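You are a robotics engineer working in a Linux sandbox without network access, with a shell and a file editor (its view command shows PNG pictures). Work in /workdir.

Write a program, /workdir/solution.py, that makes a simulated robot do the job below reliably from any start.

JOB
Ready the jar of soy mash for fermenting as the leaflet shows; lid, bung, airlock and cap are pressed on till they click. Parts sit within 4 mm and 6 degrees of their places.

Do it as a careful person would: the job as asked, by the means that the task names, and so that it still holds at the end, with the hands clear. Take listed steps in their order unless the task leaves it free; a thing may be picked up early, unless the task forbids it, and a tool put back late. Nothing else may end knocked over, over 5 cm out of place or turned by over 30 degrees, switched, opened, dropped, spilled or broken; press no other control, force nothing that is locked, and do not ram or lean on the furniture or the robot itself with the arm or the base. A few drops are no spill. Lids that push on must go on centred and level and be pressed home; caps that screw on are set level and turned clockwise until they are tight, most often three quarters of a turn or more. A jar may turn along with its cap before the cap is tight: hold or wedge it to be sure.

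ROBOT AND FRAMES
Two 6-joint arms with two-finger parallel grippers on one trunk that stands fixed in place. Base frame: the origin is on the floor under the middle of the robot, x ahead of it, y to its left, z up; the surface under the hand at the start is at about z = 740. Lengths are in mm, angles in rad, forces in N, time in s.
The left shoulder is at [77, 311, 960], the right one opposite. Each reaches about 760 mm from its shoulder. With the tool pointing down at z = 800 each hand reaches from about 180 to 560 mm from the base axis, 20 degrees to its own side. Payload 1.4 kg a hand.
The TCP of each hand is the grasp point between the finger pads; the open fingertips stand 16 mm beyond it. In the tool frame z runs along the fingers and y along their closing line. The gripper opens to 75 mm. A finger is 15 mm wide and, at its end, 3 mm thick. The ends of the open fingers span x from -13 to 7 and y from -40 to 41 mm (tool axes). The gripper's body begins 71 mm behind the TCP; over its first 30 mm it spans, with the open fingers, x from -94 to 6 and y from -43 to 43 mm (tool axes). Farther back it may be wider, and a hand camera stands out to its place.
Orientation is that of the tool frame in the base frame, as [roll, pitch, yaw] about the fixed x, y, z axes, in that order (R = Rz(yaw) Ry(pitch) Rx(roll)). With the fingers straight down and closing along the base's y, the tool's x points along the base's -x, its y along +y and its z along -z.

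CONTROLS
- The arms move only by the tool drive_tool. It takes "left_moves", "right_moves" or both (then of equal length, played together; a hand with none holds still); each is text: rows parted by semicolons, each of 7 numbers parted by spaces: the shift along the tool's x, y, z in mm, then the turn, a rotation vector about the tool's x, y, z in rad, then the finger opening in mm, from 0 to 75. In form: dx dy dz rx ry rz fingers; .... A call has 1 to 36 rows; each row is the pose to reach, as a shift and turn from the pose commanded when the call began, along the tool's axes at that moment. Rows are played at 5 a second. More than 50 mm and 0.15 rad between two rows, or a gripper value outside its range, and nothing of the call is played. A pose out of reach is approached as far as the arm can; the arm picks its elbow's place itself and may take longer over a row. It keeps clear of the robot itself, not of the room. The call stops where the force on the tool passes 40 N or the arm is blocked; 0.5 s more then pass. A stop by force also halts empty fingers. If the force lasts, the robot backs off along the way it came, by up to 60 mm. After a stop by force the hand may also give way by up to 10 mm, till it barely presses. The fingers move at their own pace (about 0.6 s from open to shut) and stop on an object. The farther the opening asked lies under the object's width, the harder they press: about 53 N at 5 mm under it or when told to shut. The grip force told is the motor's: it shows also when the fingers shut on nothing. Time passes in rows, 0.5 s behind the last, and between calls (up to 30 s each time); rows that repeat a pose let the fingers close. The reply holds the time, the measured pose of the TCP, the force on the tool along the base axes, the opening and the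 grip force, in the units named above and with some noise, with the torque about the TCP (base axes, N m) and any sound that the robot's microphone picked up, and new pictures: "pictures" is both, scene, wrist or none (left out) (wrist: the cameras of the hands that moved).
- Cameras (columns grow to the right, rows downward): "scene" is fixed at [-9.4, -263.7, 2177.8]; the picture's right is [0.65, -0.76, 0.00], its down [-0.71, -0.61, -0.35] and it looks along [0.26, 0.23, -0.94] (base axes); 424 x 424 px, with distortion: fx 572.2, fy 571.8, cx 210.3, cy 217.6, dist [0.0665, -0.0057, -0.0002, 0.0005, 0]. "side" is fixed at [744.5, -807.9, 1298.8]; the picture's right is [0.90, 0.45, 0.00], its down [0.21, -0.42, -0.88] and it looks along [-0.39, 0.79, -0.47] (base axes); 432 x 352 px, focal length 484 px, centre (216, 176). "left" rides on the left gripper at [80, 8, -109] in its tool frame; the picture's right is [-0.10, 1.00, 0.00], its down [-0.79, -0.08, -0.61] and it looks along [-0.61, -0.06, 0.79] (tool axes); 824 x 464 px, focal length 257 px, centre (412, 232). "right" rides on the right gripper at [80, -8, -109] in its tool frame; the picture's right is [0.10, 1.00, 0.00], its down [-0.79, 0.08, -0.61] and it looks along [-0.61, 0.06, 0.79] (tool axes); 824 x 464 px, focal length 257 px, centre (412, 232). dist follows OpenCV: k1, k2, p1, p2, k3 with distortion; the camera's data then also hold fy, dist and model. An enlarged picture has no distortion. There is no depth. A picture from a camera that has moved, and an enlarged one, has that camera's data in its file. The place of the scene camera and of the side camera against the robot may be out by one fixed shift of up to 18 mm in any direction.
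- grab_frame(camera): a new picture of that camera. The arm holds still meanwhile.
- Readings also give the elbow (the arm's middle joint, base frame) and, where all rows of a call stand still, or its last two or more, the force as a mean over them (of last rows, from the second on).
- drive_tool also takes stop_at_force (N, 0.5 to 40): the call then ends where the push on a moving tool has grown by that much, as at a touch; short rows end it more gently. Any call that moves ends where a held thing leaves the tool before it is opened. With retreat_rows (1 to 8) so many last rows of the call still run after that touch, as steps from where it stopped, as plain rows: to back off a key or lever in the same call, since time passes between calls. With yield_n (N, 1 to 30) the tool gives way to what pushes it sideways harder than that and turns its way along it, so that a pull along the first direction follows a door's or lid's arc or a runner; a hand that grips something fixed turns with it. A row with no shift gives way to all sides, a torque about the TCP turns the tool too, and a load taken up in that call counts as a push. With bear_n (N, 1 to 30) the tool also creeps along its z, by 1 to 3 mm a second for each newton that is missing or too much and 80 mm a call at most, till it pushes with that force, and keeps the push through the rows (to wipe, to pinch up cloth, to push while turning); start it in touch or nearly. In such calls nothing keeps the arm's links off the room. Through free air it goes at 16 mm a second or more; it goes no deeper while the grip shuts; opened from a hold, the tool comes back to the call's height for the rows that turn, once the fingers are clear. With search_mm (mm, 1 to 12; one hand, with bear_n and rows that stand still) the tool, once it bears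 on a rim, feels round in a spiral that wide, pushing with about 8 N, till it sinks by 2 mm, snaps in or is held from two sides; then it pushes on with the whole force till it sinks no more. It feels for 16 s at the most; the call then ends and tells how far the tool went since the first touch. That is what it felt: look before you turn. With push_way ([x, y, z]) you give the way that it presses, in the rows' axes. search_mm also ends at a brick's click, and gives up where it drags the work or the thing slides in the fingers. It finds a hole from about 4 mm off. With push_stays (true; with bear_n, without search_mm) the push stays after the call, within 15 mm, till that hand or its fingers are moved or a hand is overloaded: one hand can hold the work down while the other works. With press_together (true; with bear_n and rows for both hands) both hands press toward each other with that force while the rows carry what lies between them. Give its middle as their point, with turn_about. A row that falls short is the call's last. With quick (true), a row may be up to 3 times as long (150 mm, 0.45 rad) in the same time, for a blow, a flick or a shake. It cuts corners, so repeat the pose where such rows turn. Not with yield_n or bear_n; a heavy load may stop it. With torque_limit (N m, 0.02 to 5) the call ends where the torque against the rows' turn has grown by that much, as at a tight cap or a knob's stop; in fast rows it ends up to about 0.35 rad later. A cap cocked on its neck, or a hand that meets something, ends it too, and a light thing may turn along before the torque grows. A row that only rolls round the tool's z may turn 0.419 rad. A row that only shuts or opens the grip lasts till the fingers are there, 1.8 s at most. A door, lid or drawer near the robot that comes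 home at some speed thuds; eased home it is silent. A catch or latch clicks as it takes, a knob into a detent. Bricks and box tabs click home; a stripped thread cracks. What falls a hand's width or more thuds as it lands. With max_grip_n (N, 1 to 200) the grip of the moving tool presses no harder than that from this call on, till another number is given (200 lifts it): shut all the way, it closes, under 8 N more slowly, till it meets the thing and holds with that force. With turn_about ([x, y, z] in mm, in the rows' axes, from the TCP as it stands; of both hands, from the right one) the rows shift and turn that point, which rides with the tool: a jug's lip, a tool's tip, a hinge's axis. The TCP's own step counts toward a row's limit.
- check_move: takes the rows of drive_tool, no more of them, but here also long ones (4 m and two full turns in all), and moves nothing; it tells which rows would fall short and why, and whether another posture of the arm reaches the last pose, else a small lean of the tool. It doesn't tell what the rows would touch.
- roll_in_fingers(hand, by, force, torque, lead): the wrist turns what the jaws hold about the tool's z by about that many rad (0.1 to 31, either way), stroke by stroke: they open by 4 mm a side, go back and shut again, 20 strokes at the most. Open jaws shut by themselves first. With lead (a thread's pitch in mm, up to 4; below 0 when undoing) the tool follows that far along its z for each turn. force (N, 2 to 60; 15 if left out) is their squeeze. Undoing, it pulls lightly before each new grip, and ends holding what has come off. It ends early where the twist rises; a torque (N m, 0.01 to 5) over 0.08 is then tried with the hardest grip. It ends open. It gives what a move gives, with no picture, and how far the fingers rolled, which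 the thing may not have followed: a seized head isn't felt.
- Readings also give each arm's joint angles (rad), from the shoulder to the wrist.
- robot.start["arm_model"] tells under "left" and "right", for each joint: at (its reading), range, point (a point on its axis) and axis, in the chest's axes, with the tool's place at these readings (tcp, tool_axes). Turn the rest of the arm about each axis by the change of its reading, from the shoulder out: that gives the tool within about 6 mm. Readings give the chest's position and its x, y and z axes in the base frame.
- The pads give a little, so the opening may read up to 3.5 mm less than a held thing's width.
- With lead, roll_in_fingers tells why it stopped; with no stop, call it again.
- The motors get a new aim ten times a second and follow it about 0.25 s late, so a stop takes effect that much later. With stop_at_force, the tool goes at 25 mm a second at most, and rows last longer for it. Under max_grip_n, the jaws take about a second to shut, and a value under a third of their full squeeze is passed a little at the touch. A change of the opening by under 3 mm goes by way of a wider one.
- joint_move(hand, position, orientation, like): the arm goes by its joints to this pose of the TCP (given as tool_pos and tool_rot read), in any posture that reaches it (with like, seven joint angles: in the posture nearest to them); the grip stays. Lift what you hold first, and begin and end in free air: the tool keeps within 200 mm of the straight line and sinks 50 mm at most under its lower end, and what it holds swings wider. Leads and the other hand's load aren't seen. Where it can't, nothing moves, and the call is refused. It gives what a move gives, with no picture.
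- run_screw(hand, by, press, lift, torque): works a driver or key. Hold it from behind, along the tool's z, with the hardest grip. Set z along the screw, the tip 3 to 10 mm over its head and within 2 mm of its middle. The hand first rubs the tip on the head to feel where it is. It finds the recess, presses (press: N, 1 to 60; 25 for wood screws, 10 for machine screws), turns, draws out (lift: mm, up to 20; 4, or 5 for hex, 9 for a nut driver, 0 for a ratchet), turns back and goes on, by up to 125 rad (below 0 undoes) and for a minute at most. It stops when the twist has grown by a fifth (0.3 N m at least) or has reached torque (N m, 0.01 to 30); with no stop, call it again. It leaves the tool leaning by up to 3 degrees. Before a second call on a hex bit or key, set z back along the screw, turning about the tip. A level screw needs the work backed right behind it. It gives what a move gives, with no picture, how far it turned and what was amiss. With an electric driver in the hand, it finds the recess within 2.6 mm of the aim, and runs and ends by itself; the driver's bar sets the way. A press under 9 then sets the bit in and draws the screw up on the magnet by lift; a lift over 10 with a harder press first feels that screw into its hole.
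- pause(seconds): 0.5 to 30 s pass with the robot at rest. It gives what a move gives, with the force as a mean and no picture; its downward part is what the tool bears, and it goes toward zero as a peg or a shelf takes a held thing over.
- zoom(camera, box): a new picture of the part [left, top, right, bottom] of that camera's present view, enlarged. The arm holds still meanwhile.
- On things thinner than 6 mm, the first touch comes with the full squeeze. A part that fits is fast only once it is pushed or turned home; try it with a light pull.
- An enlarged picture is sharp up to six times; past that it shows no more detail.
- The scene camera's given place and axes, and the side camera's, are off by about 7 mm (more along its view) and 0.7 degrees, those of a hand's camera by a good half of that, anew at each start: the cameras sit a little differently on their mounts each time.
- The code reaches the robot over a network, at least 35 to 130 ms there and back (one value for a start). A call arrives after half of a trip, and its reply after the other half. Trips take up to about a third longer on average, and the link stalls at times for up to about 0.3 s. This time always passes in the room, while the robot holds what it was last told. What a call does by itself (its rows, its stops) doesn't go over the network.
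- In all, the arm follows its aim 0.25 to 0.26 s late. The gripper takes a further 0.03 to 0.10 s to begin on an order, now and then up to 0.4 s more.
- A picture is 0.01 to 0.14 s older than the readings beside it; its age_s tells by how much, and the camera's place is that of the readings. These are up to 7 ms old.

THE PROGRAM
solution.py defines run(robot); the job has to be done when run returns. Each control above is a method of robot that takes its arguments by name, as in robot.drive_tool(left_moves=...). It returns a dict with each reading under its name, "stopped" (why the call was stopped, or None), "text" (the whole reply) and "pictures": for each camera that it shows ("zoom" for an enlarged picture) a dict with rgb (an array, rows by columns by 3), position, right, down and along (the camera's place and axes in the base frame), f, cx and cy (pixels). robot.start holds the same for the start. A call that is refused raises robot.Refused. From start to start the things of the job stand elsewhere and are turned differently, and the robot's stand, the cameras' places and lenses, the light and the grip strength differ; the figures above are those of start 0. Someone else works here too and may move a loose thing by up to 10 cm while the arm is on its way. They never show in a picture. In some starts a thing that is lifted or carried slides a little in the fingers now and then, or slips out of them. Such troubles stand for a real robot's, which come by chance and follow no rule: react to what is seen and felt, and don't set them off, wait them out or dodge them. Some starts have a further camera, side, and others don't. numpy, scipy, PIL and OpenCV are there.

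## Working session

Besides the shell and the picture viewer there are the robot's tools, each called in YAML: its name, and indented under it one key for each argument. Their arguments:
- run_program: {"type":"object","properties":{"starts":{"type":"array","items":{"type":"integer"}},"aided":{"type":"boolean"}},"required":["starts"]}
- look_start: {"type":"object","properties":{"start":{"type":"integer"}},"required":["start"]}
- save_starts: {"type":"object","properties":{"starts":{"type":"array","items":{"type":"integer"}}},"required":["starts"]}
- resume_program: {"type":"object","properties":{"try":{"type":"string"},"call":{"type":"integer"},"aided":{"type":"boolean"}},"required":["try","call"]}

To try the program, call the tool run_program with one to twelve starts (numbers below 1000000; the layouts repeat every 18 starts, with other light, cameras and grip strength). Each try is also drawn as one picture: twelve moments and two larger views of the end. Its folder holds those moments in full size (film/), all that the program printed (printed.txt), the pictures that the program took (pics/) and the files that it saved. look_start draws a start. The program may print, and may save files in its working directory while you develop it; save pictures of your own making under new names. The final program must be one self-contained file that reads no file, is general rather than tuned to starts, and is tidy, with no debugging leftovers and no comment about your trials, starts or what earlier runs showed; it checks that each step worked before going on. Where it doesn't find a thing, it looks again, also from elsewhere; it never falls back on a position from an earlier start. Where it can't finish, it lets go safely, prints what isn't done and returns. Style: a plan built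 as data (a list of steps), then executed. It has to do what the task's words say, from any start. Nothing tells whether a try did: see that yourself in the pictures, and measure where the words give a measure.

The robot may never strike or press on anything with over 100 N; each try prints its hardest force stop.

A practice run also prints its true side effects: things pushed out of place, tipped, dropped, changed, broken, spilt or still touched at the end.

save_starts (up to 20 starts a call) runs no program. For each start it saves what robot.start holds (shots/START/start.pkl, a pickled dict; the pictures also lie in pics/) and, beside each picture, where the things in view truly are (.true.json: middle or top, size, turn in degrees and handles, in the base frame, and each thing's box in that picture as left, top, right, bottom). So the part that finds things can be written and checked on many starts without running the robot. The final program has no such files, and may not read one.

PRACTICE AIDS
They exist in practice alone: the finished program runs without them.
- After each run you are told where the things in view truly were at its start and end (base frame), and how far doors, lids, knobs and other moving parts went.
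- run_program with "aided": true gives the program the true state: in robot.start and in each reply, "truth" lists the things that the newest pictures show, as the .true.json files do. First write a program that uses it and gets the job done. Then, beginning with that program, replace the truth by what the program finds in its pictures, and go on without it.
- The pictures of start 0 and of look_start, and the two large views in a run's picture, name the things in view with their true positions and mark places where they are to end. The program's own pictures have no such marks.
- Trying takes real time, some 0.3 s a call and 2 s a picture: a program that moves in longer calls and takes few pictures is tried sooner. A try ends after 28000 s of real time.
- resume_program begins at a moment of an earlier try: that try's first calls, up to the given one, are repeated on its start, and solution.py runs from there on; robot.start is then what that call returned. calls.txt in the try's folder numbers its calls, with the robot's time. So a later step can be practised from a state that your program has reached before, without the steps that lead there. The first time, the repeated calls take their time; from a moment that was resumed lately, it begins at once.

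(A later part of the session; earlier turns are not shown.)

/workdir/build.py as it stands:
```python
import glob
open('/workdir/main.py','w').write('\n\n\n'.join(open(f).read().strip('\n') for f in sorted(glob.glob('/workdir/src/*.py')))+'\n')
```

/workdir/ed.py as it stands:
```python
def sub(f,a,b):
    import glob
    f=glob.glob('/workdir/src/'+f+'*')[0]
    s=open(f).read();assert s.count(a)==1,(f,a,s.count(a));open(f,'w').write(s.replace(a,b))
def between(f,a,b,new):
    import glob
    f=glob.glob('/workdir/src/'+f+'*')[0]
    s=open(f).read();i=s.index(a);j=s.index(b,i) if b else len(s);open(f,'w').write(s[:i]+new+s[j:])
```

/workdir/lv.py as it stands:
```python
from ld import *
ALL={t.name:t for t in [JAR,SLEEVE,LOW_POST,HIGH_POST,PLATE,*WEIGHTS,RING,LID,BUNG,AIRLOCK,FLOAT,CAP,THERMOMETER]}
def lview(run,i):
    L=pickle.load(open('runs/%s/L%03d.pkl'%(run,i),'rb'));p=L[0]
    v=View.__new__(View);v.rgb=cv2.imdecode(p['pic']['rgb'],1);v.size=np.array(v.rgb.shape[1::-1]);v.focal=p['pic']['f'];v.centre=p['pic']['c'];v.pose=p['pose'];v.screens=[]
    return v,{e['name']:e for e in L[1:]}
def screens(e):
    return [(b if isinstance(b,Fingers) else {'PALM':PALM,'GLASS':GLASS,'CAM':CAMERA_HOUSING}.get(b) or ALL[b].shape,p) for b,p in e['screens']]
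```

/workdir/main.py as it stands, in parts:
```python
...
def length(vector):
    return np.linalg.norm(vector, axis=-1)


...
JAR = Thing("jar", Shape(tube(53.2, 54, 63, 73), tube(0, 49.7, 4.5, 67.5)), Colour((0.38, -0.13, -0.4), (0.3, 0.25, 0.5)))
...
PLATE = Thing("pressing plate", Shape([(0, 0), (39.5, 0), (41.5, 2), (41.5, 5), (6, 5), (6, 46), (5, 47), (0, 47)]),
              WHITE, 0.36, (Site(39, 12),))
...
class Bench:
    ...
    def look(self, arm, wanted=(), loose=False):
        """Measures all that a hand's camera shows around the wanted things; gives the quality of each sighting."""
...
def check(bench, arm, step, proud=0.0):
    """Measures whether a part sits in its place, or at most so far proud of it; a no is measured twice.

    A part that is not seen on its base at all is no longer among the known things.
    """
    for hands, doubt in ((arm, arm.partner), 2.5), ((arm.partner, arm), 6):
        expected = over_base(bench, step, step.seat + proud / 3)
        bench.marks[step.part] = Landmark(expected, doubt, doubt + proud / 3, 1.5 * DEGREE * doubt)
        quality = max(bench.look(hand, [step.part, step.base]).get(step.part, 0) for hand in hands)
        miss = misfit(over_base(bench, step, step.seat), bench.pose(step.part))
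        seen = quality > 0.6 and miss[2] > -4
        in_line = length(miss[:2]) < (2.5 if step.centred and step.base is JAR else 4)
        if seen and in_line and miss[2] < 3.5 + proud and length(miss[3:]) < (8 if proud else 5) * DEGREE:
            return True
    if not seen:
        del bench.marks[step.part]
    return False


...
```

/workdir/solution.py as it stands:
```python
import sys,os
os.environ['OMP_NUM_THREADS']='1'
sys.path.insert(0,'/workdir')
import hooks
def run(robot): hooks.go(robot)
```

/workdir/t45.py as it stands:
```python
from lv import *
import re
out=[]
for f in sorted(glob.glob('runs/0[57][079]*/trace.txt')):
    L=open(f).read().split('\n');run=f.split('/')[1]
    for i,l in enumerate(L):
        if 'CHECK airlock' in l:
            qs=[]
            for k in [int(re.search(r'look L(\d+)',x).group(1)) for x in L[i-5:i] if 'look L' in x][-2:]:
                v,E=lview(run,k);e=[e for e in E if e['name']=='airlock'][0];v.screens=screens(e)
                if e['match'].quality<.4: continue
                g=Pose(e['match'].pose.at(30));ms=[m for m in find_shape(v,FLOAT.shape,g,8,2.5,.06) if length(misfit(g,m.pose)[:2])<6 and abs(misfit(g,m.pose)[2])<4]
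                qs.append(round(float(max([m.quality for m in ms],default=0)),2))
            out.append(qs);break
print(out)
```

```bash
cd /workdir && cat src/70_planning.py src/40_survey.py
```

```text
# ---------------------------------------------------------------------------------- planning

GAPE = 10.0  # by how much the fingers stand wider than a part, before they take it
AWKWARD = 12.0  # the cost from which it may pay to lay a part down and take it anew


@dataclass(frozen=True, eq=False)
class Hold:
    """A way to hold a part: at a site, with the tool pitched against the part's axis."""

    site: Site
    pitch: float

    def tool(self, pose, spin):
        rotation = pose.rotation @ tool_rotation(spin, self.pitch)
        return Pose(pose.at(self.site.height) + rotation @ ([0, self.site.aside, 0] - GRIP_POINT), rotation)


@dataclass
class Transfer:
    """Which arm takes a part how, and the tool's poses where it picks it up and lets it go."""

    cost: float
    arm: Arm
    hold: Hold
    pick: Pose
    place: Pose
    final: bool = True


def possible_holds(part):
    """The holds in which only the pads touch the part."""
    holds = [Hold(site, pitch * DEGREE) for site in part.sites for pitch in range(-180, 180, 6)]
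    lifted = Pose(UP * 1000)
    return [hold for hold in holds
            if clearance(hand_cloud(hold.site.width + GAPE), [hold.tool(lifted, 0.0)], [(part.shape, lifted)])[0] > 0]


def likeness(tool, other):
    """One for the same tool pose, fading within some 40 mm and 20 degrees."""
    return np.exp(8 * ((tool.rotation * other.rotation).sum() - 3) - (length(tool.position - other.position) / 40) ** 2)


def rate_holds(bench, arm, part, pose, holds, gape=GAPE, hover=HOVER):
    """For each hold that can be had with a part at a pose: its cost and the tool's pose, at the best spin."""
    spins = np.arctan2(pose.axis[1], pose.axis[0]) + all_round(30)
    obstacles = [(body, frame) for body, frame in bench.obstacles(without=part)
                 if length(frame.position - pose.position) < 260 + body.size]
    rated = {}
    for hold in holds:
        tools, costs = [], []
        for tool in (hold.tool(pose, spin) for spin in spins):
            if tool.axis[2] > -0.03 or abs(tool.rotation[2, 1]) > 0.45:
                continue
            joints = arm.reach(tool)
            above = None if joints is None else arm.reach(raised(tool, hover))
            if above is not None:
                spare = np.minimum(arm.chain.spare(joints), arm.chain.spare(above)).clip(0.05)
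                tools.append(tool)
                costs.append(((0.15 / spare) ** 2).sum() + 0.4 * (joints[4] - np.pi / 2) ** 2 + 0.2 * joints[5] ** 2
                             + (tool.rotation[2, 1] / 0.3) ** 2 + (min(tool.position[1] * arm.outward - 50, 0) / 120) ** 2
                             + 2 * sum(likeness(tool, tried) for tried in bench.tried))
        if tools:
            cloud = hand_cloud(hold.site.width + gape)
            gaps = clearance(cloud, tools + [raised(tool, 20) for tool in tools], obstacles).reshape(2, -1).min(0)
            costs = np.where(gaps > 0, costs + 4 / (2 + abs(gaps)), np.inf)
            if np.isfinite(costs.min()):
                rated[hold] = costs.min(), tools[costs.argmin()]
    return rated


def over_base(bench, step, height):
    """The upright pose of a step's part over the mouth of its base, with its foot at a height."""
    return Pose(bench.pose(step.base).at(step.entry) + UP * (height - step.entry))


def staging_poses(bench, arm, part):
    """Poses in which a part could be laid down on bare table, to be taken anew."""
    obstacles = bench.obstacles(without=part)
    places = [np.array([x, y * arm.outward, TABLE]) for x in (280, 330, 380, 430) for y in range(0, 480, 40)]
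    room = [min(body.distance(frame.inward(place + 8 * UP + 55 * heading(all_round(12)))).min()
                for body, frame in obstacles) for place in places]
    places = [place for place, gap in zip(places, room) if gap > 25]
    places.sort(key=lambda place: length(place - [340, 330 * arm.outward, TABLE]))
    return [resting(part.shape, place, axis, TABLE + 1) for place in places[:12:3] for axis in tilted_axes(part.rests, 12)]


def rate_places(bench, arm, step, holds):
    """For each hold in which an arm can do a step: its cost and the tool's pose where the part may be let go."""
    rated = rate_holds(bench, arm, step.part, over_base(bench, step, step.seat + step.slide), holds, 6, step.depth + 35)
    return {hold: (cost + hold.site.cost + ((hold.pitch - 0.6) / 0.35) ** 2, tool) for hold, (cost, tool) in rated.items()}


def plan_transfer(bench, step):
    """The best way to bring a part to its place; if no one hold serves at both ends, to a better pose on the table."""
    part, holds = step.part, possible_holds(step.part)
    places = {arm: rate_places(bench, arm, step, holds) for arm in bench.arms}
    transfers = [Transfer(cost + places[arm][hold][0], arm, hold, tool, places[arm][hold][1]) for arm in bench.arms
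                 for hold, (cost, tool) in rate_holds(bench, arm, part, bench.pose(part), places[arm]).items()]
    for arm in bench.arms if all(transfer.cost > AWKWARD for transfer in transfers) else []:
        picks = rate_holds(bench, arm, part, bench.pose(part), holds)
        for pose in staging_poses(bench, arm, part) if picks else []:
            onward = [cost + places[heir][hold][0] for heir in bench.arms
                      for hold, (cost, _) in rate_holds(bench, heir, part, pose, places[heir]).items()]
            for hold, (cost, tool) in (rate_holds(bench, arm, part, pose, picks) if onward else {}).items():
                cost += picks[hold][0] + min(onward) + AWKWARD / 2
                transfers.append(Transfer(cost, arm, hold, picks[hold][1], tool, final=False))
    if not transfers:
        raise Setback(f"the {part.name} cannot be taken as it lies")
    return min(transfers, key=lambda transfer: transfer.cost)


def share_seen(eye, points, screens):
    return 1 - np.any([body.hides(pose.inward(eye), pose.inward(points)) for body, pose in screens], 0).mean()


def watch_post(bench, step, transfer):
    """A pose for the free hand from which it sees the part meet its base, across the working hand's view."""
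    worker, watcher, part, base = transfer.arm, transfer.arm.partner, step.part.shape, step.base.shape
    held, working = over_base(bench, step, step.entry + 3), transfer.place.moved(UP * (step.depth + 3))
    screens = [(body, pose) for body, pose in bench.screens(step.base) if body is not part]
    screens += hand_screens(working) + [(Fingers(transfer.hold.site.width), working)]
    sights = [(held.outward(part.skin), screens)] + [
        (bench.pose(step.base).outward(base.skin[base.skin[:, 2] >= share * base.height]), screens + [(part, held)])
        for share in (0, 0.7)]
    passed = transfer.place, working, worker.tool, raised(working)
    obstacles = bench.obstacles() + [(HAND, tool) for tool in passed]
    links = np.vstack([worker.chain.links(worker.nearest(tool, worker.true_joints)) for tool in passed])
    own_view = unit(held.position - (working * worker.rig.seat).position)
    posts = []
    for azimuth, elevation, distance in itertools.product(np.arange(-130, 31, 10) * DEGREE * watcher.outward,
                                                          np.array([18, 28, 38, 50]) * DEGREE, (300, 360)):
        view = heading(azimuth) * np.cos(elevation) - UP * np.sin(elevation)
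        eye, rotation = held.position - distance * view, tool_rotation(azimuth, 58 * DEGREE - elevation)
        tool = Pose(eye - rotation @ watcher.rig.seat.position, rotation)
        joints = watcher.reach(tool)
        if joints is None or min(clearance(hand_cloud(75), [tool], obstacles)[0], watcher.elbow_room(joints, links)) < 20:
            continue
        seen = np.prod([0.05 + share_seen(eye, points, hiding) for points, hiding in sights])
        effort = distance / 2000 + length(tool.position - watcher.tool.position) / 5000
        posts.append((seen * length(np.cross(own_view, view)) * np.cos(elevation) * np.exp(-2 * effort), tool))
    if not posts:
        raise Setback(f"there is no place from which to watch the {step.base.name}")
    return most_promising(posts, 1)[0]
# ---------------------------------------------------------------------------------- the table from above

WORK_AREA = np.array(list(itertools.product(np.linspace(160, 780, 14), np.linspace(-720, 680, 29), [TABLE])))
BOARD_SIZE = np.array([190, 280])
BOARD_TOP = TABLE + 10


def work_area_in(view, heights):
    """The outline in a picture of the work area, at some heights over the table."""
    pixels, depth = view.project(np.vstack([WORK_AREA + height * UP for height in heights]))
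    return cv2.convexHull(pixels[depth > 50].clip(0, view.size).astype(np.float32))[:, 0]


def take_overview(robot, camera, rig, posture=None):
    """One sharp picture of the work area, pieced together from enlargements by a camera that looks down on it."""
    frame = View(robot.grab_frame(camera=camera)["pictures"][camera], rig, posture)
    outline = work_area_in(frame, (0, 80))
    low, high = outline.min(0), outline.max(0)
    scale = max(frame.grain(frame.at_height((low + high) / 2, TABLE + 40)) / 0.8, 1)
    tile = frame.size / scale
    counts = np.maximum(np.ceil((high - low - 0.06 * tile) / (0.94 * tile)).astype(int), 1)
    centre = (frame.centre + 0.5 - low) * scale
    mosaic = np.zeros((*((high - low) * scale).astype(int)[::-1], 3), np.uint8)
    for cell in itertools.product(*map(range, counts)):
        middle = (low + high) / 2 + (cell - (counts - 1) / 2) * 0.94 * tile
        first = np.clip(middle - tile / 2, 0, frame.size - tile)
        square = (first + np.array([[0, 0], [1, 0], [1, 1], [0, 1]]) * tile).astype(np.float32)
        if cv2.intersectConvexConvex(outline, square)[0] < 0.03 * tile.prod():
            continue
        piece = robot.zoom(camera=camera, box=[round(float(v)) for v in (*first, *(first + tile))])["pictures"]["zoom"]
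        seen = frame.rgb[int(first[1]):int(first[1] + tile[1]), int(first[0]):int(first[0] + tile[0])]
        shrunk = cv2.resize(piece["rgb"], seen.shape[1::-1], interpolation=cv2.INTER_AREA)
        gain = 0.8 * np.median((seen + 1.0) / (shrunk + 1.0), (0, 1))
        ratio = frame.focal * scale / piece["f"]
        shift = centre - 0.5 - ratio * (np.array([piece["cx"], piece["cy"]]) - 0.5)
        cv2.warpAffine(cv2.transform(piece["rgb"], np.diag(gain)), np.c_[np.eye(2) * ratio, shift], mosaic.shape[1::-1],
                       mosaic, cv2.INTER_CUBIC, cv2.BORDER_TRANSPARENT)
    return View({"rgb": mosaic, "f": frame.focal * scale, "cx": centre[0], "cy": centre[1]}, rig, posture)


def paint(picture, pixels, value):
    """Fills the hull of some pixels."""
    cv2.fillConvexPoly(picture, cv2.convexHull(np.round(pixels).clip(-20000, 20000).astype(np.int32)), value)


def largest_patches(mask, least):
    """The pixels of each connected patch that has at least so many, largest first."""
    _, labels, stats, _ = cv2.connectedComponentsWithStats(mask.astype(np.uint8))
    order = 1 + np.argsort(-stats[1:, cv2.CC_STAT_AREA])
    return [np.argwhere(labels == label)[:, ::-1] for label in order if stats[label, cv2.CC_STAT_AREA] >= least]


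def highest_peaks(picture, width, count):
    """The rows and columns of a picture's highest local maxima."""
    peaks = np.argwhere(picture == cv2.dilate(picture, np.ones((width, width), np.uint8)))
    return peaks[np.argsort(-picture[tuple(peaks.T)])[:count]]


class Survey:
    """Searches an overview for things by colour and outline. What is found is struck from the search."""

    def __init__(self, view, arms):
        self.view, self.wood, self.paper = view, [], []
        logs = np.log(cv2.GaussianBlur(view.rgb, (0, 0), 1).astype(np.float32) + 5)
        self.tints = np.dstack([logs[..., 0] - logs[..., 1], logs[..., 2] - logs[..., 1], logs[..., 1]])
        self.free = np.zeros(view.rgb.shape[:2], np.float32)
        paint(self.free, work_area_in(view, [0]), 1)
        self.grain = view.grain(view.at_height(view.size / 2, TABLE))
        grid = (np.mgrid[:16, :16].T + 0.5) * view.size / 16
        depths = view.project(view.at_height(grid.reshape(-1, 2), TABLE))[1].reshape(16, 16)
        self.grains = cv2.resize(np.float32(depths / view.focal).clip(max=2 * self.grain), view.size.tolist())
        samples = self.tints[::8, ::8][self.free[::8, ::8] > 0]
        cloth = np.percentile(samples, [25, 50, 50], axis=0).diagonal()
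        for _ in range(12):
            cloth = np.average(samples, 0, np.exp(-0.5 * length((samples - cloth) / [0.05, 0.05, 0.4]) ** 2))
        self.tints -= cloth
        self.plain = self.thick(cv2.morphologyEx(logs, cv2.MORPH_GRADIENT, np.ones((3, 3), np.uint8)).max(-1) < 0.05, 48)
        self.ground = np.max([CLOTH.likeness(self.tints), WOOD.likeness(self.tints), self.plain], 0)
        table = np.vstack(largest_patches(self.thick(CLOTH.likeness(self.tints) * self.free > 0.7, 15), 20000 / self.grain ** 2))
        self.free[:] = 0
        paint(self.free, table, 1)
        for arm in arms:
            self.strike_arm(arm)

    def thick(self, mask, width):
        """The parts of a mask that are at least so many mm wide."""
        core = cv2.distanceTransform(mask.astype(np.uint8), cv2.DIST_L2, 5) * self.grains > width / 2
        return (cv2.distanceTransform((~core).astype(np.uint8), cv2.DIST_L2, 5) - 1) * self.grains <= width / 2

    def strike(self, shape, pose):
        """Takes the place of a body from the search; a ring leaves its middle free."""
        pixels = self.view.project(pose.outward(shape.skin))[0].reshape(-1, 16, 2)
        for i in range(16):
            paint(self.free, pixels[:, [i - 1, i]].reshape(-1, 2), 0)

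    def strike_arm(self, arm):
        """Takes all that an arm hides from the search."""
        hand = hand_cloud(arm.width)
        pieces = [(arm.tool.outward(hand[part]), 25) for part in (hand[:, 0] < 10, hand[:, 0] >= 10)]
        for points, margin in pieces + [(link, 55) for link in arm.chain.links(arm.true_joints)]:
            pixels, depth = self.view.project(np.vstack([points + margin * heading(side) for side in all_round(8)]))
            if depth.min() > 20:
                paint(self.free, pixels, 0)

    def find_boards(self):
        """Finds a board to each side, as the rectangle of its size that stands out most from the green cloth."""
        redness = self.tints[..., 0].clip(0, 0.15) * self.free
        grid = np.dstack(np.meshgrid(np.arange(-400, 400, 2), np.arange(-700, 700, 2), 0))
        ranked = [], []
        for rotation in (turn(angle * DEGREE * UP) for angle in range(-30, 31, 2)):
            points = Pose([480, 0, BOARD_TOP], rotation).outward(grid)
            plan = cv2.remap(redness, np.float32(self.view.project(points)[0]), None, cv2.INTER_LINEAR)
            inner, whole, outer = (cv2.boxFilter(plan, -1, (BOARD_SIZE // 2 + rim).tolist(), normalize=False) for rim in (-16, 0, 16))
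            for side, found in zip((1, -1), ranked):
                score = (2 * whole - inner - outer) * (points[..., 1] * side > 0) * (abs(points[..., 0] - 500) < 150)
                board = Pose(points.reshape(-1, 3)[score.argmax()], rotation)
                found.append((score.max(), board))
        corners = np.array([[*(BOARD_SIZE * signs), 0] for signs in itertools.product((-0.5, 0.5), repeat=2)])
        self.wood = [self.view.project(most_promising(found, 1)[0].outward(corners))[0] for found in ranked]

    def find_leaflet(self):
        pale = PAPER.likeness(self.tints) * ~self.plain * self.free
        for corners in self.wood:
            paint(pale, corners + 0.05 * (corners - corners.mean(0)), 0)
        for pixels in largest_patches(self.thick(~self.thick(pale < 0.4, 4), 7), 8000 / self.grain ** 2):
            points = self.view.at_height(pixels, TABLE)
            if np.percentile(points[:, 0], 1) > 520 and np.ptp(points[:, 1]) > 200:
                paint(self.free, pixels, 0)
                self.paper = [pixels[::20]]
                return

    def boards(self):
        """The wooden boards, as (box, pose) pairs."""
        rectangles = [cv2.minAreaRect(self.view.at_height(pixels, BOARD_TOP)[:, :2].astype(np.float32)) for pixels in self.wood]
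        return [(Box(*sides, 20), Pose([*middle, TABLE], turn(angle * DEGREE * UP))) for middle, sides, angle in rectangles]

    def fixtures(self):
        """The boards, and the leaflet that leans back behind the jar, as (box, pose) pairs."""
        fixtures = self.boards()
        for pixels in self.paper:
            points = self.view.at_height(pixels, TABLE)
            front = np.percentile(points[:, 0], 1)
            across = points[points[:, 0] < front + 40, 1]
            foot = Pose([front, (across.min() + across.max()) / 2, TABLE], turn([0, 15 * DEGREE, 0]))
            fixtures.append((Box(100, np.ptp(across), 280), foot * Pose([50, 0, 140])))
        return fixtures

    def floor(self, view, shape, pose):
        """The height of the ground under a body that a view shows at a pose, and whether that ground is level."""
        place = set_down(view, shape, pose, TABLE + 5).at(shape.middle)
        aside = min([board.distance(frame.inward(place) * [1, 1, 0]) for board, frame in self.boards()], default=0)
        return BOARD_TOP if aside < 0 else TABLE, aside <= -10 or aside > shape.radius + 8

    def landmark(self, view, shape, pose, lean):
        """A landmark for a body that a view shows at a pose, right to about a lean, set down on what lies under it."""
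        floor, level = self.floor(view, shape, pose)
        if level and abs(pose.axis[2]) > np.cos(lean):
            return Landmark(set_down(view, shape, turned(shape, pose, UP * np.sign(pose.axis[2])), floor), 20, 0.5, 0.005)
        return Landmark(set_down(view, shape, pose, floor), 20, 4, 0.25)

    def likely_places(self, shape, likeness, count):
        """The pixels around which most of a colour lies, in a patch of a body's size with bare ground about it."""
        def blur(picture, reach):
            return cv2.GaussianBlur(cv2.resize(picture, None, fx=0.25, fy=0.25, interpolation=cv2.INTER_AREA),
                                    (0, 0), reach / self.grain / 4)

        score = blur(likeness, 0.75 * shape.radius) * blur(self.ground, 1.5 * shape.size) ** 2
        return [4 * peak[::-1] + 1.5 for peak in highest_peaks(score, 7, count) if score[tuple(peak)] > 0.002]

    def mean_at(self, picture, pixels):
        columns, rows = np.clip(np.round(pixels), 0, self.view.size - 1).astype(int).T
        return picture[rows, columns].mean()

    def best_match(self, shape, likeness, ranked, lean, shunned=(), apart=True):
        """Refines the most promising poses, and keeps the one whose edges and colour agree best."""
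        best, most = NO_MATCH, 0.15
        for pose in most_promising(ranked, 5):
            match = fit_edges(self.view, shape, pose, 10 + 70 * lean, lean)
            middle = self.view.project(match.pose.at(shape.middle))[0]
            if match.quality < 0.4 or any(length(self.view.at_height(middle, place[2]) - place) < 15 for place in shunned):
                continue
            inside = self.view.project(match.pose.outward(shape.filling))[0]
            _, rim, normals, _ = self.view.edges(shape, match.pose, 3)
            open_ground = np.maximum(*(self.mean_at(self.ground, rim + side * normals) for side in (4, -4))) if apart else 1
            merit = match.quality * np.sqrt(self.mean_at(likeness, inside) * open_ground) * (1.15 if match.pose.tilt < 0.5 else 1)
            if merit > most:
                best, most = match, merit
        return best

    def search(self, shape, likeness, tilts, lean=0.3, shunned=()):
        """Finds a body that rests within a lean of one of the tilts, given how likely each pixel belongs to it."""
        likeness = (1 - self.ground) * likeness
        likeness *= self.free * np.where(self.thick(likeness > 0.2, 2.7 * shape.radius), 0.1, 1)
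        ranked, floor = [], TABLE + 5
        for pixel in self.likely_places(shape, likeness, 6):
            place = self.view.at_height(pixel, floor + min(shape.middle, 1.2 * shape.radius))
            poses = [resting(shape, place, axis, floor) for axis in tilted_axes(tilts, shape.size)]
            ranked += slide_outlines(self.view, shape, poses, 0.8 * shape.size, likeness)
        return self.best_match(shape, likeness, ranked, lean, shunned)

    def search_sleeve(self, jar):
        """Finds the sleeve on its circle round the jar."""
        likeness = SLEEVE.colour.likeness(self.tints) * np.maximum(self.free, 0.5)
        poses = [Pose(jar.position + SLEEVE_OFFSET * heading(side)) for side in all_round(60)]
        ranked = [slide_outlines(self.view, SLEEVE.shape, [pose], 4, likeness)[0] for pose in poses]
        return self.best_match(SLEEVE.shape, likeness, ranked, 0.02, apart=False)
```

```bash
cd /workdir && sed -i "s/e=\[e for e in E if e\['name'\]=='airlock'\]\[0\];/e=E['airlock'];/" t45.py && time python3 t45.py; grep -h -B3 "CHECK float" runs/0[57][079]*/trace.txt | grep -o "float q[0-9.]*\|CHECK float.*" | paste - - - | head -40
```

```text
[[0.31, 0.09], [0.17, 0.06], [0.14, 0.1], [0.18, 0.09], [0.25, 0.31], [0.22, 0.08], [0.22, 0.1], [0.35, 0.17], [0.17, 0.1], [0.21, 0.1], [0.21, 0.1], [0.33, 0.09], [0.13, 0.29], [0.31, 0.31], [0.36, 0.28], [0.32, 0.1], [0.22, 0.25], [0.2, 0.28], [0.2, 0.08], [0.18, 0.09], [0.21, 0.1], [0.22, 0.34]]
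float q0.58	CHECK float () True [-0.3 -0.   0.6  0.5  0. ]	float q0.54
CHECK float () True [-0.4 -0.4  0.5  0.1  0.2]	float q0.59	CHECK float () True [ 0.1 -0.1  0.7  0.3  0.3]
float q0.58	CHECK float () True [-0.3  1.   0.7  0.3  0.1]	float q0.62
CHECK float () True [-0.6  0.6  0.8  0.2  0.2]	float q0.59	CHECK float () True [-0.9 -0.1  0.8  0.   0.3]
float q0.53	CHECK float () True [ 0.7  0.6  0.6 -0.8  1.3]	float q0.58
CHECK float () True [-1.4  0.   0.6 -0.3  0.3]	float q0.59	CHECK float () True [-1.7 -0.6  0.6  0.3  0. ]
float q0.56	CHECK float () True [-0.4 -0.6  0.6 -0.1  0.3]	float q0.51
CHECK float () True [ 0.2 -0.1  0.3 -1.7  3.4]	float q0.57	CHECK float () True [-0.3 -0.8  0.4  0.4 -0.1]
float q0.54	CHECK float () True [-0.6 -0.2  0.5  0.3 -0. ]	float q0.71
CHECK float () True [-2.6 -0.9  0.9  0.6 -0.1]	float q0.75	float q0.34
CHECK float () False [ 0.7 -4.3 -0.7 -3.1 -1.2]	float q0.54	CHECK float () True [-0.5 -0.5  0.8 -0.   0.2]
float q0.59	CHECK float () True [1.4 1.9 0.8 0.2 0.2]	float q0.60
CHECK float () True [-0.  -0.1  0.9  0.1  0.3]	float q0.59	CHECK float () True [-1.2 -0.1  0.6  0.2  0.2]
float q0.53	CHECK float () True [-0.   0.7  0.6 -0.1  0.5]	float q0.60
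CHECK float () True [-0.7 -0.6  0.5  0.2  0.2]	float q0.70	CHECK float () True [-2.  -0.8  0.9  0.3  0.1]
float q0.59	CHECK float () True [-1.1 -0.8  0.6  0.3  0.4]	
real	0m4.364s
user	0m3.997s
sys	0m0.120s
```

```bash
cd /workdir && cat > /tmp/e.py <<'EOF'
from ed import *
sub('80','''        quality = max(bench.look(hand, [step.part, step.base]).get(step.part, 0) for hand in hands)
''','''        qualities = [bench.look(hand, [step.part, step.base]).get(step.part, 0) for hand in hands]
''')
sub('80','''        seen = quality > 0.6 and miss[2] > -4
        in_line = length(miss[:2]) < (2.5 if step.centred and step.base is JAR else 4)
''','''        seen = (max(qualities) > 0.6 or min(qualities) > 0.5) and miss[2] > -4
        in_line = length(miss[:2]) < (3.5 if step.part is PLATE else 5)
''')
EOF
PYTHONPATH=/workdir python3 /tmp/e.py && python3 build.py && cp main.py solution.py && cp main.py old/main_071.py
```

```text
(no output)
```

run_program:
  starts: [219,220,221,222,223,224,225,226,227,228,229,230]

```text
start 219: the program ran to its end; ended at 607 s after 412 calls; force stops 0; side effects: none; picture: runs/071_start219/film.png
truly, at the start (base frame, mm): mash jar middle [554.0, 52.0, 800.0], turned -83.0 degrees; pressing plate middle [676.0, 345.0, 763.0], turned 27.0 degrees; stoneware weight middle [473.0, 385.0, 758.0], turned -90.0 degrees; stoneware weight middle [473.0, 295.0, 758.0], turned -90.0 degrees; sealing ring middle [568.0, 215.0, 754.0], turned -90.0 degrees; airlock float middle [464.0, -41.0, 754.0], turned 8.0 degrees; dial thermometer middle [623.0, -342.0, 766.0], turned 174.0 degrees; jar lid middle [614.0, -125.0, 765.0], turned 91.0 degrees; bored bung middle [460.0, -213.0, 761.0], turned -100.0 degrees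; airlock middle [399.0, -134.0, 773.0], turned 116.0 degrees; airlock cap middle [396.0, -312.0, 747.0], turned 179.0 degrees; airlock board middle [533.0, -210.0, 765.0], turned -90.0 degrees; weight board middle [533.0, 290.0, 745.0], turned -90.0 degrees
truly, at the end (base frame, mm): mash jar middle [554.0, 52.0, 800.0], turned -83.0 degrees; pressing plate middle [774.0, 366.0, 763.0], turned 28.0 degrees; stoneware weight middle [473.0, 385.0, 758.0], turned -90.0 degrees; stoneware weight middle [473.0, 295.0, 758.0], turned -90.0 degrees; sealing ring middle [568.0, 215.0, 754.0], turned -90.0 degrees; airlock float middle [464.0, -41.0, 754.0], turned 8.0 degrees; dial thermometer middle [623.0, -342.0, 766.0], turned 174.0 degrees; jar lid middle [614.0, -125.0, 765.0], turned 91.0 degrees; bored bung middle [460.0, -213.0, 761.0], turned -100.0 degrees; airlock middle [399.0, -134.0, 773.0], turned 116.0 degrees; airlock cap middle [396.0, -312.0, 747.0], turned 179.0 degrees; weight board middle [533.0, 290.0, 745.0], turned -90.0 degrees; airlock board middle [533.0, -210.0, 765.0], turned -90.0 degrees
Setback: the pressing plate is not where it was.
Setback: the pressing plate cannot be taken as it lies.
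Setback: the pressing plate is not to be seen.
Setback: the pressing plate cannot be taken as it lies.
Setback: the pressing plate cannot be taken as it lies.
Setback: the pressing plate cannot be taken as it lies.
Setback: the pressing plate is not to be seen.
Setback: the pressing plate cannot be taken as it lies.
Setback: the pressing plate cannot be taken as it lies.
Setback: the pressing plate is not to be seen.
Setback: the pressing plate cannot be taken as it lies.
Setback: the pressing plate cannot be taken as it lies.
Not done: fit the pressing plate to the jar; fit the first weight to the pressing plate; fit the second weight to the pressing plate; fit the sealing ring to the jar; fit the lid to the jar; fit the bung to the lid; fit the airlock to the bung; fit the float to the airlock; fit the cap to the airlock; fit the thermometer to the sleeve.

start 220: the program ran to its end; ended at 858 s after 479 calls; force stops 0; side effects: none; picture: runs/071_start220/film.png
truly, at the start (base frame, mm): mash jar middle [552.0, -57.0, 800.0], turned -102.0 degrees; pressing plate middle [609.0, 242.0, 773.0], turned 85.0 degrees; stoneware weight middle [473.0, 285.0, 758.0], turned -90.0 degrees; stoneware weight middle [473.0, 195.0, 758.0], turned -90.0 degrees; sealing ring middle [568.0, 115.0, 754.0], turned -90.0 degrees; airlock float middle [457.0, -195.0, 764.0], turned -6.0 degrees; dial thermometer middle [409.0, -334.0, 756.0], turned 15.0 degrees; jar lid middle [591.0, -233.0, 765.0], turned -129.0 degrees; bored bung middle [368.0, -276.0, 751.0], turned -67.0 degrees; airlock middle [522.0, -415.0, 783.0], turned -136.0 degrees; airlock cap middle [445.0, -362.0, 757.0], turned 121.0 degrees; weight board middle [533.0, 190.0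, 745.0], turned -90.0 degrees; airlock board middle [534.0, -312.0, 765.0], turned -90.0 degrees
truly, at the end (base frame, mm): mash jar middle [552.0, -57.0, 800.0], turned -102.0 degrees; pressing plate middle [557.0, -41.0, 829.0], turned 49.0 degrees; stoneware weight middle [557.0, -41.0, 819.0], turned -120.0 degrees; stoneware weight middle [556.0, -41.0, 835.0], turned -111.0 degrees; sealing ring middle [555.0, -41.0, 844.0], turned -105.0 degrees; airlock float middle [556.0, -41.0, 915.0], turned -1.0 degrees; dial thermometer middle [539.0, -118.0, 794.0], turned -101.0 degrees; jar lid middle [556.0, -41.0, 864.0], turned -109.0 degrees; bored bung middle [556.0, -41.0, 880.0], turned -42.0 degrees; airlock middle [556.0, -41.0, 904.0], turned -107.0 degrees; airlock cap middle [556.0, -41.0, 935.0], turned 167.0 degrees; airlock board middle [534.0, -312.0, 765.0], turned -90.0 degrees; weight board middle [533.0, 190.0, 745.0], turned -90.0 degrees
truly, parts that move: gift box left front ear turns from 90 (shut) to 0 (open) degrees: -0 at the start, -0 to -0 on the way, -0 at the end; gift box left side turns from 90 (shut) to 0 (open) degrees: 0 at the start, 0 to 0 on the way, 0 at the end
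The jar is ready.

start 221: the program ran to its end; ended at 931 s after 499 calls; force stops 0; side effects: none; picture: runs/071_start221/film.png
truly, at the start (base frame, mm): mash jar middle [519.0, -7.0, 800.0], turned 28.0 degrees; pressing plate middle [598.0, 301.0, 770.0], turned -112.0 degrees; stoneware weight middle [423.0, 335.0, 758.0], turned -90.0 degrees; stoneware weight middle [423.0, 245.0, 758.0], turned -90.0 degrees; sealing ring middle [518.0, 165.0, 754.0], turned -90.0 degrees; airlock float middle [477.0, -449.0, 754.0], turned -132.0 degrees; dial thermometer middle [653.0, -374.0, 750.0], turned -21.0 degrees; jar lid middle [507.0, -179.0, 765.0], turned -94.0 degrees; bored bung middle [562.0, -357.0, 751.0], turned -67.0 degrees; airlock middle [437.0, -389.0, 783.0], turned 101.0 degrees; airlock cap middle [338.0, -260.0, 747.0], turned 27.0 degrees; weight board middle [483.0, 240.0, 745.0], turned -90.0 degrees; airlock board middle [463.0, -256.0, 765.0], turned -94.0 degrees
truly, at the end (base frame, mm): mash jar middle [518.0, -7.0, 800.0], turned 28.0 degrees; pressing plate middle [504.0, -15.0, 829.0], turned -149.0 degrees; stoneware weight middle [505.0, -15.0, 835.0], turned -132.0 degrees; stoneware weight middle [504.0, -15.0, 819.0], turned -120.0 degrees; sealing ring middle [503.0, -15.0, 844.0], turned -112.0 degrees; airlock float middle [504.0, -15.0, 915.0], turned -77.0 degrees; dial thermometer middle [574.0, 23.0, 794.0], turned 44.0 degrees; jar lid middle [504.0, -15.0, 864.0], turned -79.0 degrees; bored bung middle [504.0, -15.0, 880.0], turned -13.0 degrees; airlock middle [504.0, -15.0, 904.0], turned 142.0 degrees; airlock cap middle [504.0, -15.0, 935.0], turned 51.0 degrees; airlock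 board middle [463.0, -256.0, 765.0], turned -94.0 degrees; weight board middle [483.0, 240.0, 745.0], turned -90.0 degrees
Setback: the fingers missed the sealing ring.
The jar is ready.

start 222: the program ran to its end; ended at 972 s after 489 calls; force stops 0; side effects: none; picture: runs/071_start222/film.png
truly, at the start (base frame, mm): mash jar middle [515.0, -14.0, 800.0], turned -69.0 degrees; pressing plate middle [595.0, 288.0, 771.0], turned -5.0 degrees; stoneware weight middle [423.0, 335.0, 758.0], turned -90.0 degrees; stoneware weight middle [423.0, 245.0, 758.0], turned -90.0 degrees; sealing ring middle [518.0, 165.0, 754.0], turned -90.0 degrees; airlock float middle [329.0, -188.0, 754.0], turned -127.0 degrees; dial thermometer middle [578.0, -482.0, 756.0], turned 106.0 degrees; jar lid middle [555.0, -194.0, 765.0], turned 171.0 degrees; bored bung middle [366.0, -306.0, 754.0], turned 93.0 degrees; airlock middle [451.0, -297.0, 783.0], turned 133.0 degrees; airlock cap middle [404.0, -405.0, 754.0], turned -108.0 degrees; weight board middle [483.0, 240.0, 745.0], turned -90.0 degrees
truly, at the end (base frame, mm): mash jar middle [515.0, -14.0, 800.0], turned -69.0 degrees; pressing plate middle [508.0, 3.0, 829.0], turned -45.0 degrees; stoneware weight middle [509.0, 2.0, 835.0], turned -117.0 degrees; stoneware weight middle [508.0, 2.0, 819.0], turned -124.0 degrees; sealing ring middle [509.0, 0.0, 844.0], turned -108.0 degrees; airlock float middle [509.0, 1.0, 915.0], turned -127.0 degrees; dial thermometer middle [537.0, -72.0, 794.0], turned -155.0 degrees; jar lid middle [509.0, 1.0, 864.0], turned -164.0 degrees; bored bung middle [509.0, 1.0, 880.0], turned -133.0 degrees; airlock middle [509.0, 1.0, 904.0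], turned 164.0 degrees; airlock cap middle [509.0, 1.0, 935.0], turned 22.0 degrees; weight board middle [483.0, 240.0, 745.0], turned -90.0 degrees; airlock board middle [483.0, -260.0, 765.0], turned -90.0 degrees
The jar is ready.

start 223: the program ran to its end; ended at 1076 s after 639 calls; force stops 0; side effects: none; picture: runs/071_start223/film.png
truly, at the start (base frame, mm): mash jar middle [525.0, 32.0, 800.0], turned 81.0 degrees; pressing plate middle [676.0, 381.0, 763.0], turned -17.0 degrees; stoneware weight middle [473.0, 385.0, 758.0], turned -90.0 degrees; stoneware weight middle [473.0, 295.0, 758.0], turned -90.0 degrees; sealing ring middle [568.0, 215.0, 754.0], turned -90.0 degrees; airlock float middle [614.0, -342.0, 764.0], turned -92.0 degrees; dial thermometer middle [495.0, -336.0, 766.0], turned -104.0 degrees; jar lid middle [669.0, -248.0, 761.0], turned 8.0 degrees; bored bung middle [548.0, -145.0, 761.0], turned -98.0 degrees; airlock middle [409.0, -283.0, 773.0], turned -94.0 degrees; airlock cap middle [471.0, -159.0, 757.0], turned -14.0 degrees; weight board middle [533.0, 290.0, 745.0], turned -90.0 degrees; airlock board middle [533.0, -210.0, 765.0], turned -90.0 degrees
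truly, at the end (base frame, mm): mash jar middle [523.0, 31.0, 800.0], turned 82.0 degrees; pressing plate middle [521.0, 15.0, 829.0], turned -61.0 degrees; stoneware weight middle [521.0, 14.0, 835.0], turned -142.0 degrees; stoneware weight middle [521.0, 16.0, 819.0], turned -122.0 degrees; sealing ring middle [521.0, 14.0, 844.0], turned -109.0 degrees; airlock float middle [522.0, 15.0, 915.0], turned -31.0 degrees; dial thermometer middle [532.0, 93.0, 794.0], turned 88.0 degrees; jar lid middle [521.0, 15.0, 864.0], turned 39.0 degrees; bored bung middle [521.0, 15.0, 880.0], turned -73.0 degrees; airlock middle [521.0, 15.0, 904.0], turned -61.0 degrees; airlock cap middle [521.0, 15.0, 935.0], turned 5.0 degrees; weight board middle [533.0, 290.0, 745.0], turned -90.0 degrees; airlock board middle [533.0, -210.0, 765.0], turned -90.0 degrees
Setback: the thermometer does not come into line.
The jar is ready.

start 224: the program ran to its end; ended at 966 s after 498 calls; force stops 0; side effects: none; picture: runs/071_start224/film.png
truly, at the start (base frame, mm): mash jar middle [500.0, -132.0, 800.0], turned -172.0 degrees; pressing plate middle [615.0, 206.0, 769.0], turned 138.0 degrees; stoneware weight middle [423.0, 235.0, 758.0], turned -90.0 degrees; stoneware weight middle [423.0, 145.0, 758.0], turned -90.0 degrees; sealing ring middle [518.0, 65.0, 754.0], turned -90.0 degrees; airlock float middle [411.0, -527.0, 754.0], turned 77.0 degrees; dial thermometer middle [565.0, -258.0, 756.0], turned 144.0 degrees; jar lid middle [609.0, -389.0, 761.0], turned -171.0 degrees; bored bung middle [467.0, -532.0, 751.0], turned -174.0 degrees; airlock middle [433.0, -342.0, 783.0], turned 89.0 degrees; airlock cap middle [465.0, -464.0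, 757.0], turned 85.0 degrees; airlock board middle [472.0, -354.0, 765.0], turned -88.0 degrees; weight board middle [483.0, 140.0, 745.0], turned -90.0 degrees
truly, at the end (base frame, mm): mash jar middle [500.0, -131.0, 800.0], turned -172.0 degrees; pressing plate middle [516.0, -128.0, 829.0], turned 95.0 degrees; stoneware weight middle [515.0, -129.0, 819.0], turned -132.0 degrees; stoneware weight middle [515.0, -128.0, 835.0], turned -110.0 degrees; sealing ring middle [516.0, -128.0, 844.0], turned -97.0 degrees; airlock float middle [516.0, -129.0, 915.0], turned 138.0 degrees; dial thermometer middle [437.0, -141.0, 794.0], turned 87.0 degrees; jar lid middle [516.0, -129.0, 864.0], turned -119.0 degrees; bored bung middle [516.0, -129.0, 880.0], turned -125.0 degrees; airlock middle [516.0, -129.0, 904.0], turned 119.0 degrees; airlock cap middle [516.0, -129.0, 935.0], turned 134.0 degrees; airlock board middle [472.0, -354.0, 765.0], turned -88.0 degrees; weight board middle [483.0, 140.0, 745.0], turned -90.0 degrees
Setback: the lid is not where it was.
The jar is ready.

start 225: the program ran to its end; ended at 902 s after 527 calls; force stops 0; side effects: none; picture: runs/071_start225/film.png
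truly, at the start (base frame, mm): mash jar middle [560.0, 33.0, 800.0], turned -99.0 degrees; pressing plate middle [609.0, 441.0, 769.0], turned 25.0 degrees; stoneware weight middle [465.0, 364.0, 758.0], turned -89.0 degrees; stoneware weight middle [467.0, 274.0, 758.0], turned -89.0 degrees; sealing ring middle [564.0, 196.0, 754.0], turned -89.0 degrees; airlock float middle [660.0, -331.0, 754.0], turned -11.0 degrees; dial thermometer middle [347.0, -229.0, 750.0], turned 54.0 degrees; jar lid middle [572.0, -156.0, 765.0], turned 81.0 degrees; bored bung middle [488.0, -250.0, 761.0], turned 140.0 degrees; airlock middle [373.0, -117.0, 773.0], turned -27.0 degrees; airlock cap middle [490.0, -330.0, 757.0], turned 129.0 degrees; weight board middle [527.0, 271.0, 745.0], turned -89.0 degrees; airlock board middle [533.0, -210.0, 765.0], turned -90.0 degrees
truly, at the end (base frame, mm): mash jar middle [560.0, 33.0, 800.0], turned -99.0 degrees; pressing plate middle [562.0, 51.0, 829.0], turned -37.0 degrees; stoneware weight middle [563.0, 50.0, 819.0], turned -123.0 degrees; stoneware weight middle [562.0, 50.0, 835.0], turned -112.0 degrees; sealing ring middle [562.0, 49.0, 844.0], turned -112.0 degrees; airlock float middle [560.0, 48.0, 915.0], turned 2.0 degrees; dial thermometer middle [549.0, -28.0, 794.0], turned 148.0 degrees; jar lid middle [562.0, 49.0, 864.0], turned 106.0 degrees; bored bung middle [562.0, 49.0, 880.0], turned 174.0 degrees; airlock middle [562.0, 49.0, 904.0], turned -18.0 degrees; airlock cap middle [563.0, 49.0, 935.0], turned 174.0 degrees; weight board middle [527.0, 271.0, 745.0], turned -89.0 degrees; airlock board middle [533.0, -210.0, 765.0], turned -90.0 degrees
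Setback: the left arm did not get there (stopped in row 11 (left hand): the held thing left the tool; the commanded pose is now the measured one).
Setback: the left arm did not get there (stopped in row 7 (left hand): the held thing left the tool; the commanded pose is now the measured one).
The jar is ready.

start 226: the program ran to its end; ended at 888 s after 446 calls; force stops 0; side effects: none; picture: runs/071_start226/film.png
truly, at the start (base frame, mm): mash jar middle [519.0, 40.0, 800.0], turned 64.0 degrees; pressing plate middle [611.0, 422.0, 769.0], turned 101.0 degrees; stoneware weight middle [423.0, 385.0, 758.0], turned -90.0 degrees; stoneware weight middle [423.0, 295.0, 758.0], turned -90.0 degrees; sealing ring middle [518.0, 215.0, 754.0], turned -90.0 degrees; airlock float middle [397.0, -361.0, 754.0], turned 150.0 degrees; dial thermometer middle [231.0, -136.0, 774.0], turned -81.0 degrees; jar lid middle [503.0, -126.0, 765.0], turned -87.0 degrees; bored bung middle [383.0, -116.0, 761.0], turned -173.0 degrees; airlock middle [461.0, -325.0, 783.0], turned -82.0 degrees; airlock cap middle [372.0, -287.0, 755.0], turned -20.0 degrees; weight board middle [483.0, 290.0, 745.0], turned -90.0 degrees; airlock board middle [469.0, -207.0, 765.0], turned -87.0 degrees
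truly, at the end (base frame, mm): mash jar middle [519.0, 40.0, 800.0], turned 64.0 degrees; pressing plate middle [510.0, 26.0, 829.0], turned 58.0 degrees; stoneware weight middle [511.0, 25.0, 819.0], turned -141.0 degrees; stoneware weight middle [511.0, 25.0, 835.0], turned -138.0 degrees; sealing ring middle [511.0, 25.0, 844.0], turned -105.0 degrees; airlock float middle [511.0, 25.0, 915.0], turned -170.0 degrees; dial thermometer middle [547.0, 97.0, 794.0], turned -118.0 degrees; jar lid middle [512.0, 25.0, 864.0], turned -72.0 degrees; bored bung middle [512.0, 25.0, 880.0], turned -169.0 degrees; airlock middle [512.0, 25.0, 904.0], turned -41.0 degrees; airlock cap middle [512.0, 26.0, 935.0], turned 21.0 degrees; weight board middle [483.0, 290.0, 745.0], turned -90.0 degrees; airlock board middle [469.0, -206.0, 765.0], turned -88.0 degrees
The jar is ready.

start 227: the program ran to its end; ended at 966 s after 573 calls; force stops 0; side effects: none; picture: runs/071_start227/film.png
truly, at the start (base frame, mm): mash jar middle [566.0, 31.0, 800.0], turned -93.0 degrees; pressing plate middle [637.0, 407.0, 771.0], turned -81.0 degrees; stoneware weight middle [466.0, 377.0, 758.0], turned -90.0 degrees; stoneware weight middle [466.0, 287.0, 758.0], turned -90.0 degrees; sealing ring middle [562.0, 208.0, 754.0], turned -90.0 degrees; airlock float middle [378.0, -216.0, 754.0], turned 81.0 degrees; dial thermometer middle [412.0, -359.0, 750.0], turned -171.0 degrees; jar lid middle [482.0, -212.0, 765.0], turned -163.0 degrees; bored bung middle [380.0, -171.0, 751.0], turned -175.0 degrees; airlock middle [596.0, -341.0, 783.0], turned -43.0 degrees; airlock cap middle [659.0, -255.0, 747.0], turned -9.0 degrees; weight board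 middle [526.0, 283.0, 745.0], turned -90.0 degrees; airlock board middle [513.0, -209.0, 765.0], turned -90.0 degrees
truly, at the end (base frame, mm): mash jar middle [566.0, 31.0, 800.0], turned -93.0 degrees; pressing plate middle [567.0, 47.0, 829.0], turned -107.0 degrees; stoneware weight middle [567.0, 48.0, 819.0], turned -115.0 degrees; stoneware weight middle [567.0, 48.0, 835.0], turned -117.0 degrees; sealing ring middle [568.0, 47.0, 844.0], turned -107.0 degrees; airlock float middle [567.0, 47.0, 916.0], turned 88.0 degrees; dial thermometer middle [564.0, -32.0, 794.0], turned -64.0 degrees; jar lid middle [568.0, 47.0, 865.0], turned -165.0 degrees; bored bung middle [568.0, 47.0, 881.0], turned 170.0 degrees; airlock middle [568.0, 47.0, 905.0], turned -3.0 degrees; airlock cap middle [568.0, 48.0, 936.0], turned -31.0 degrees; weight board middle [526.0, 283.0, 745.0], turned -90.0 degrees; airlock board middle [513.0, -209.0, 765.0], turned -90.0 degrees
Setback: the left arm did not get there (stopped in row 8 (left hand): the held thing left the tool; the commanded pose is now the measured one).
Setback: the right arm did not get there (stopped in row 7 (right hand): the held thing left the tool; the commanded pose is now the measured one).
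The jar is ready.

start 228: the program ran to its end; ended at 898 s after 464 calls; force stops 0; side effects: none; picture: runs/071_start228/film.png
truly, at the start (base frame, mm): mash jar middle [500.0, 7.0, 800.0], turned -96.0 degrees; pressing plate middle [628.0, 291.0, 763.0], turned 48.0 degrees; stoneware weight middle [423.0, 335.0, 758.0], turned -90.0 degrees; stoneware weight middle [423.0, 245.0, 758.0], turned -90.0 degrees; sealing ring middle [518.0, 165.0, 754.0], turned -90.0 degrees; airlock float middle [363.0, -390.0, 754.0], turned 2.0 degrees; dial thermometer middle [296.0, -154.0, 750.0], turned 150.0 degrees; jar lid middle [646.0, -367.0, 760.0], turned 102.0 degrees; bored bung middle [443.0, -441.0, 751.0], turned -165.0 degrees; airlock middle [594.0, -262.0, 783.0], turned -87.0 degrees; airlock cap middle [388.0, -252.0, 752.0], turned 27.0 degrees; airlock board middle [504.0, -253.0, 765.0], turned -86.0 degrees; weight board middle [483.0, 240.0, 745.0], turned -90.0 degrees
truly, at the end (base frame, mm): mash jar middle [500.0, 6.0, 800.0], turned -96.0 degrees; pressing plate middle [501.0, 22.0, 829.0], turned 13.0 degrees; stoneware weight middle [501.0, 22.0, 819.0], turned -127.0 degrees; stoneware weight middle [501.0, 23.0, 835.0], turned -126.0 degrees; sealing ring middle [502.0, 22.0, 844.0], turned -99.0 degrees; airlock float middle [502.0, 22.0, 915.0], turned 59.0 degrees; dial thermometer middle [494.0, -56.0, 794.0], turned 87.0 degrees; jar lid middle [502.0, 23.0, 864.0], turned 142.0 degrees; bored bung middle [501.0, 22.0, 880.0], turned -105.0 degrees; airlock middle [501.0, 22.0, 904.0], turned -62.0 degrees; airlock cap middle [501.0, 22.0, 934.0], turned 59.0 degrees; weight board middle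 [483.0, 240.0, 745.0], turned -90.0 degrees; airlock board middle [504.0, -253.0, 765.0], turned -86.0 degrees
Setback: the fingers missed the second weight.
Not done: press home a part that was heard to pop loose again.

start 229: the program ran to its end; ended at 902 s after 494 calls; force stops 0; side effects: none; picture: runs/071_start229/film.png
truly, at the start (base frame, mm): mash jar middle [542.0, 51.0, 800.0], turned -96.0 degrees; pressing plate middle [664.0, 376.0, 769.0], turned 113.0 degrees; stoneware weight middle [473.0, 385.0, 758.0], turned -90.0 degrees; stoneware weight middle [473.0, 295.0, 758.0], turned -90.0 degrees; sealing ring middle [568.0, 215.0, 754.0], turned -90.0 degrees; airlock float middle [497.0, -293.0, 764.0], turned -107.0 degrees; dial thermometer middle [457.0, -289.0, 784.0], turned 135.0 degrees; jar lid middle [553.0, -110.0, 765.0], turned -158.0 degrees; bored bung middle [566.0, -369.0, 751.0], turned -92.0 degrees; airlock middle [610.0, -318.0, 773.0], turned 112.0 degrees; airlock cap middle [435.0, -131.0, 757.0], turned -173.0 degrees; weight board middle [533.0, 290.0, 745.0], turned -90.0 degrees; airlock board middle [501.0, -202.0, 765.0], turned -92.0 degrees
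truly, at the end (base frame, mm): mash jar middle [542.0, 51.0, 800.0], turned -96.0 degrees; pressing plate middle [545.0, 67.0, 829.0], turned 88.0 degrees; stoneware weight middle [546.0, 68.0, 819.0], turned -123.0 degrees; stoneware weight middle [544.0, 68.0, 835.0], turned -104.0 degrees; sealing ring middle [545.0, 67.0, 844.0], turned -100.0 degrees; airlock float middle [544.0, 68.0, 916.0], turned -141.0 degrees; dial thermometer middle [536.0, -11.0, 794.0], turned -65.0 degrees; jar lid middle [544.0, 68.0, 865.0], turned -137.0 degrees; bored bung middle [544.0, 68.0, 881.0], turned -42.0 degrees; airlock middle [544.0, 68.0, 905.0], turned 131.0 degrees; airlock cap middle [545.0, 68.0, 936.0], turned -166.0 degrees; weight board middle [533.0, 290.0, 745.0], turned -90.0 degrees; airlock board middle [497.0, -202.0, 765.0], turned -92.0 degrees
Setback: the float is stuck.
The jar is ready.

start 230: the program ran to its end; ended at 784 s after 409 calls; force stops 0; side effects: none; picture: runs/071_start230/film.png
truly, at the start (base frame, mm): mash jar middle [537.0, 52.0, 800.0], turned -83.0 degrees; pressing plate middle [654.0, 424.0, 770.0], turned -171.0 degrees; stoneware weight middle [473.0, 385.0, 758.0], turned -90.0 degrees; stoneware weight middle [473.0, 295.0, 758.0], turned -90.0 degrees; sealing ring middle [568.0, 215.0, 754.0], turned -90.0 degrees; airlock float middle [486.0, -388.0, 754.0], turned 24.0 degrees; dial thermometer middle [396.0, -134.0, 774.0], turned -125.0 degrees; jar lid middle [566.0, -111.0, 765.0], turned 167.0 degrees; bored bung middle [411.0, -292.0, 751.0], turned 143.0 degrees; airlock middle [368.0, -140.0, 773.0], turned 177.0 degrees; airlock cap middle [436.0, -354.0, 753.0], turned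 14.0 degrees; airlock board middle [533.0, -210.0, 765.0], turned -90.0 degrees; weight board middle [533.0, 290.0, 745.0], turned -90.0 degrees
truly, at the end (base frame, mm): mash jar middle [537.0, 52.0, 800.0], turned -83.0 degrees; pressing plate middle [535.0, 70.0, 829.0], turned 155.0 degrees; stoneware weight middle [535.0, 69.0, 819.0], turned -120.0 degrees; stoneware weight middle [535.0, 69.0, 835.0], turned -117.0 degrees; sealing ring middle [536.0, 68.0, 844.0], turned -116.0 degrees; airlock float middle [535.0, 69.0, 915.0], turned 72.0 degrees; dial thermometer middle [545.0, -10.0, 794.0], turned -142.0 degrees; jar lid middle [535.0, 69.0, 864.0], turned 175.0 degrees; bored bung middle [535.0, 69.0, 880.0], turned 176.0 degrees; airlock middle [535.0, 69.0, 904.0], turned -169.0 degrees; airlock cap middle [535.0, 69.0, 935.0], turned 138.0 degrees; weight board middle [533.0, 290.0, 745.0], turned -90.0 degrees; airlock board middle [533.0, -210.0, 765.0], turned -90.0 degrees
The jar is ready.
```

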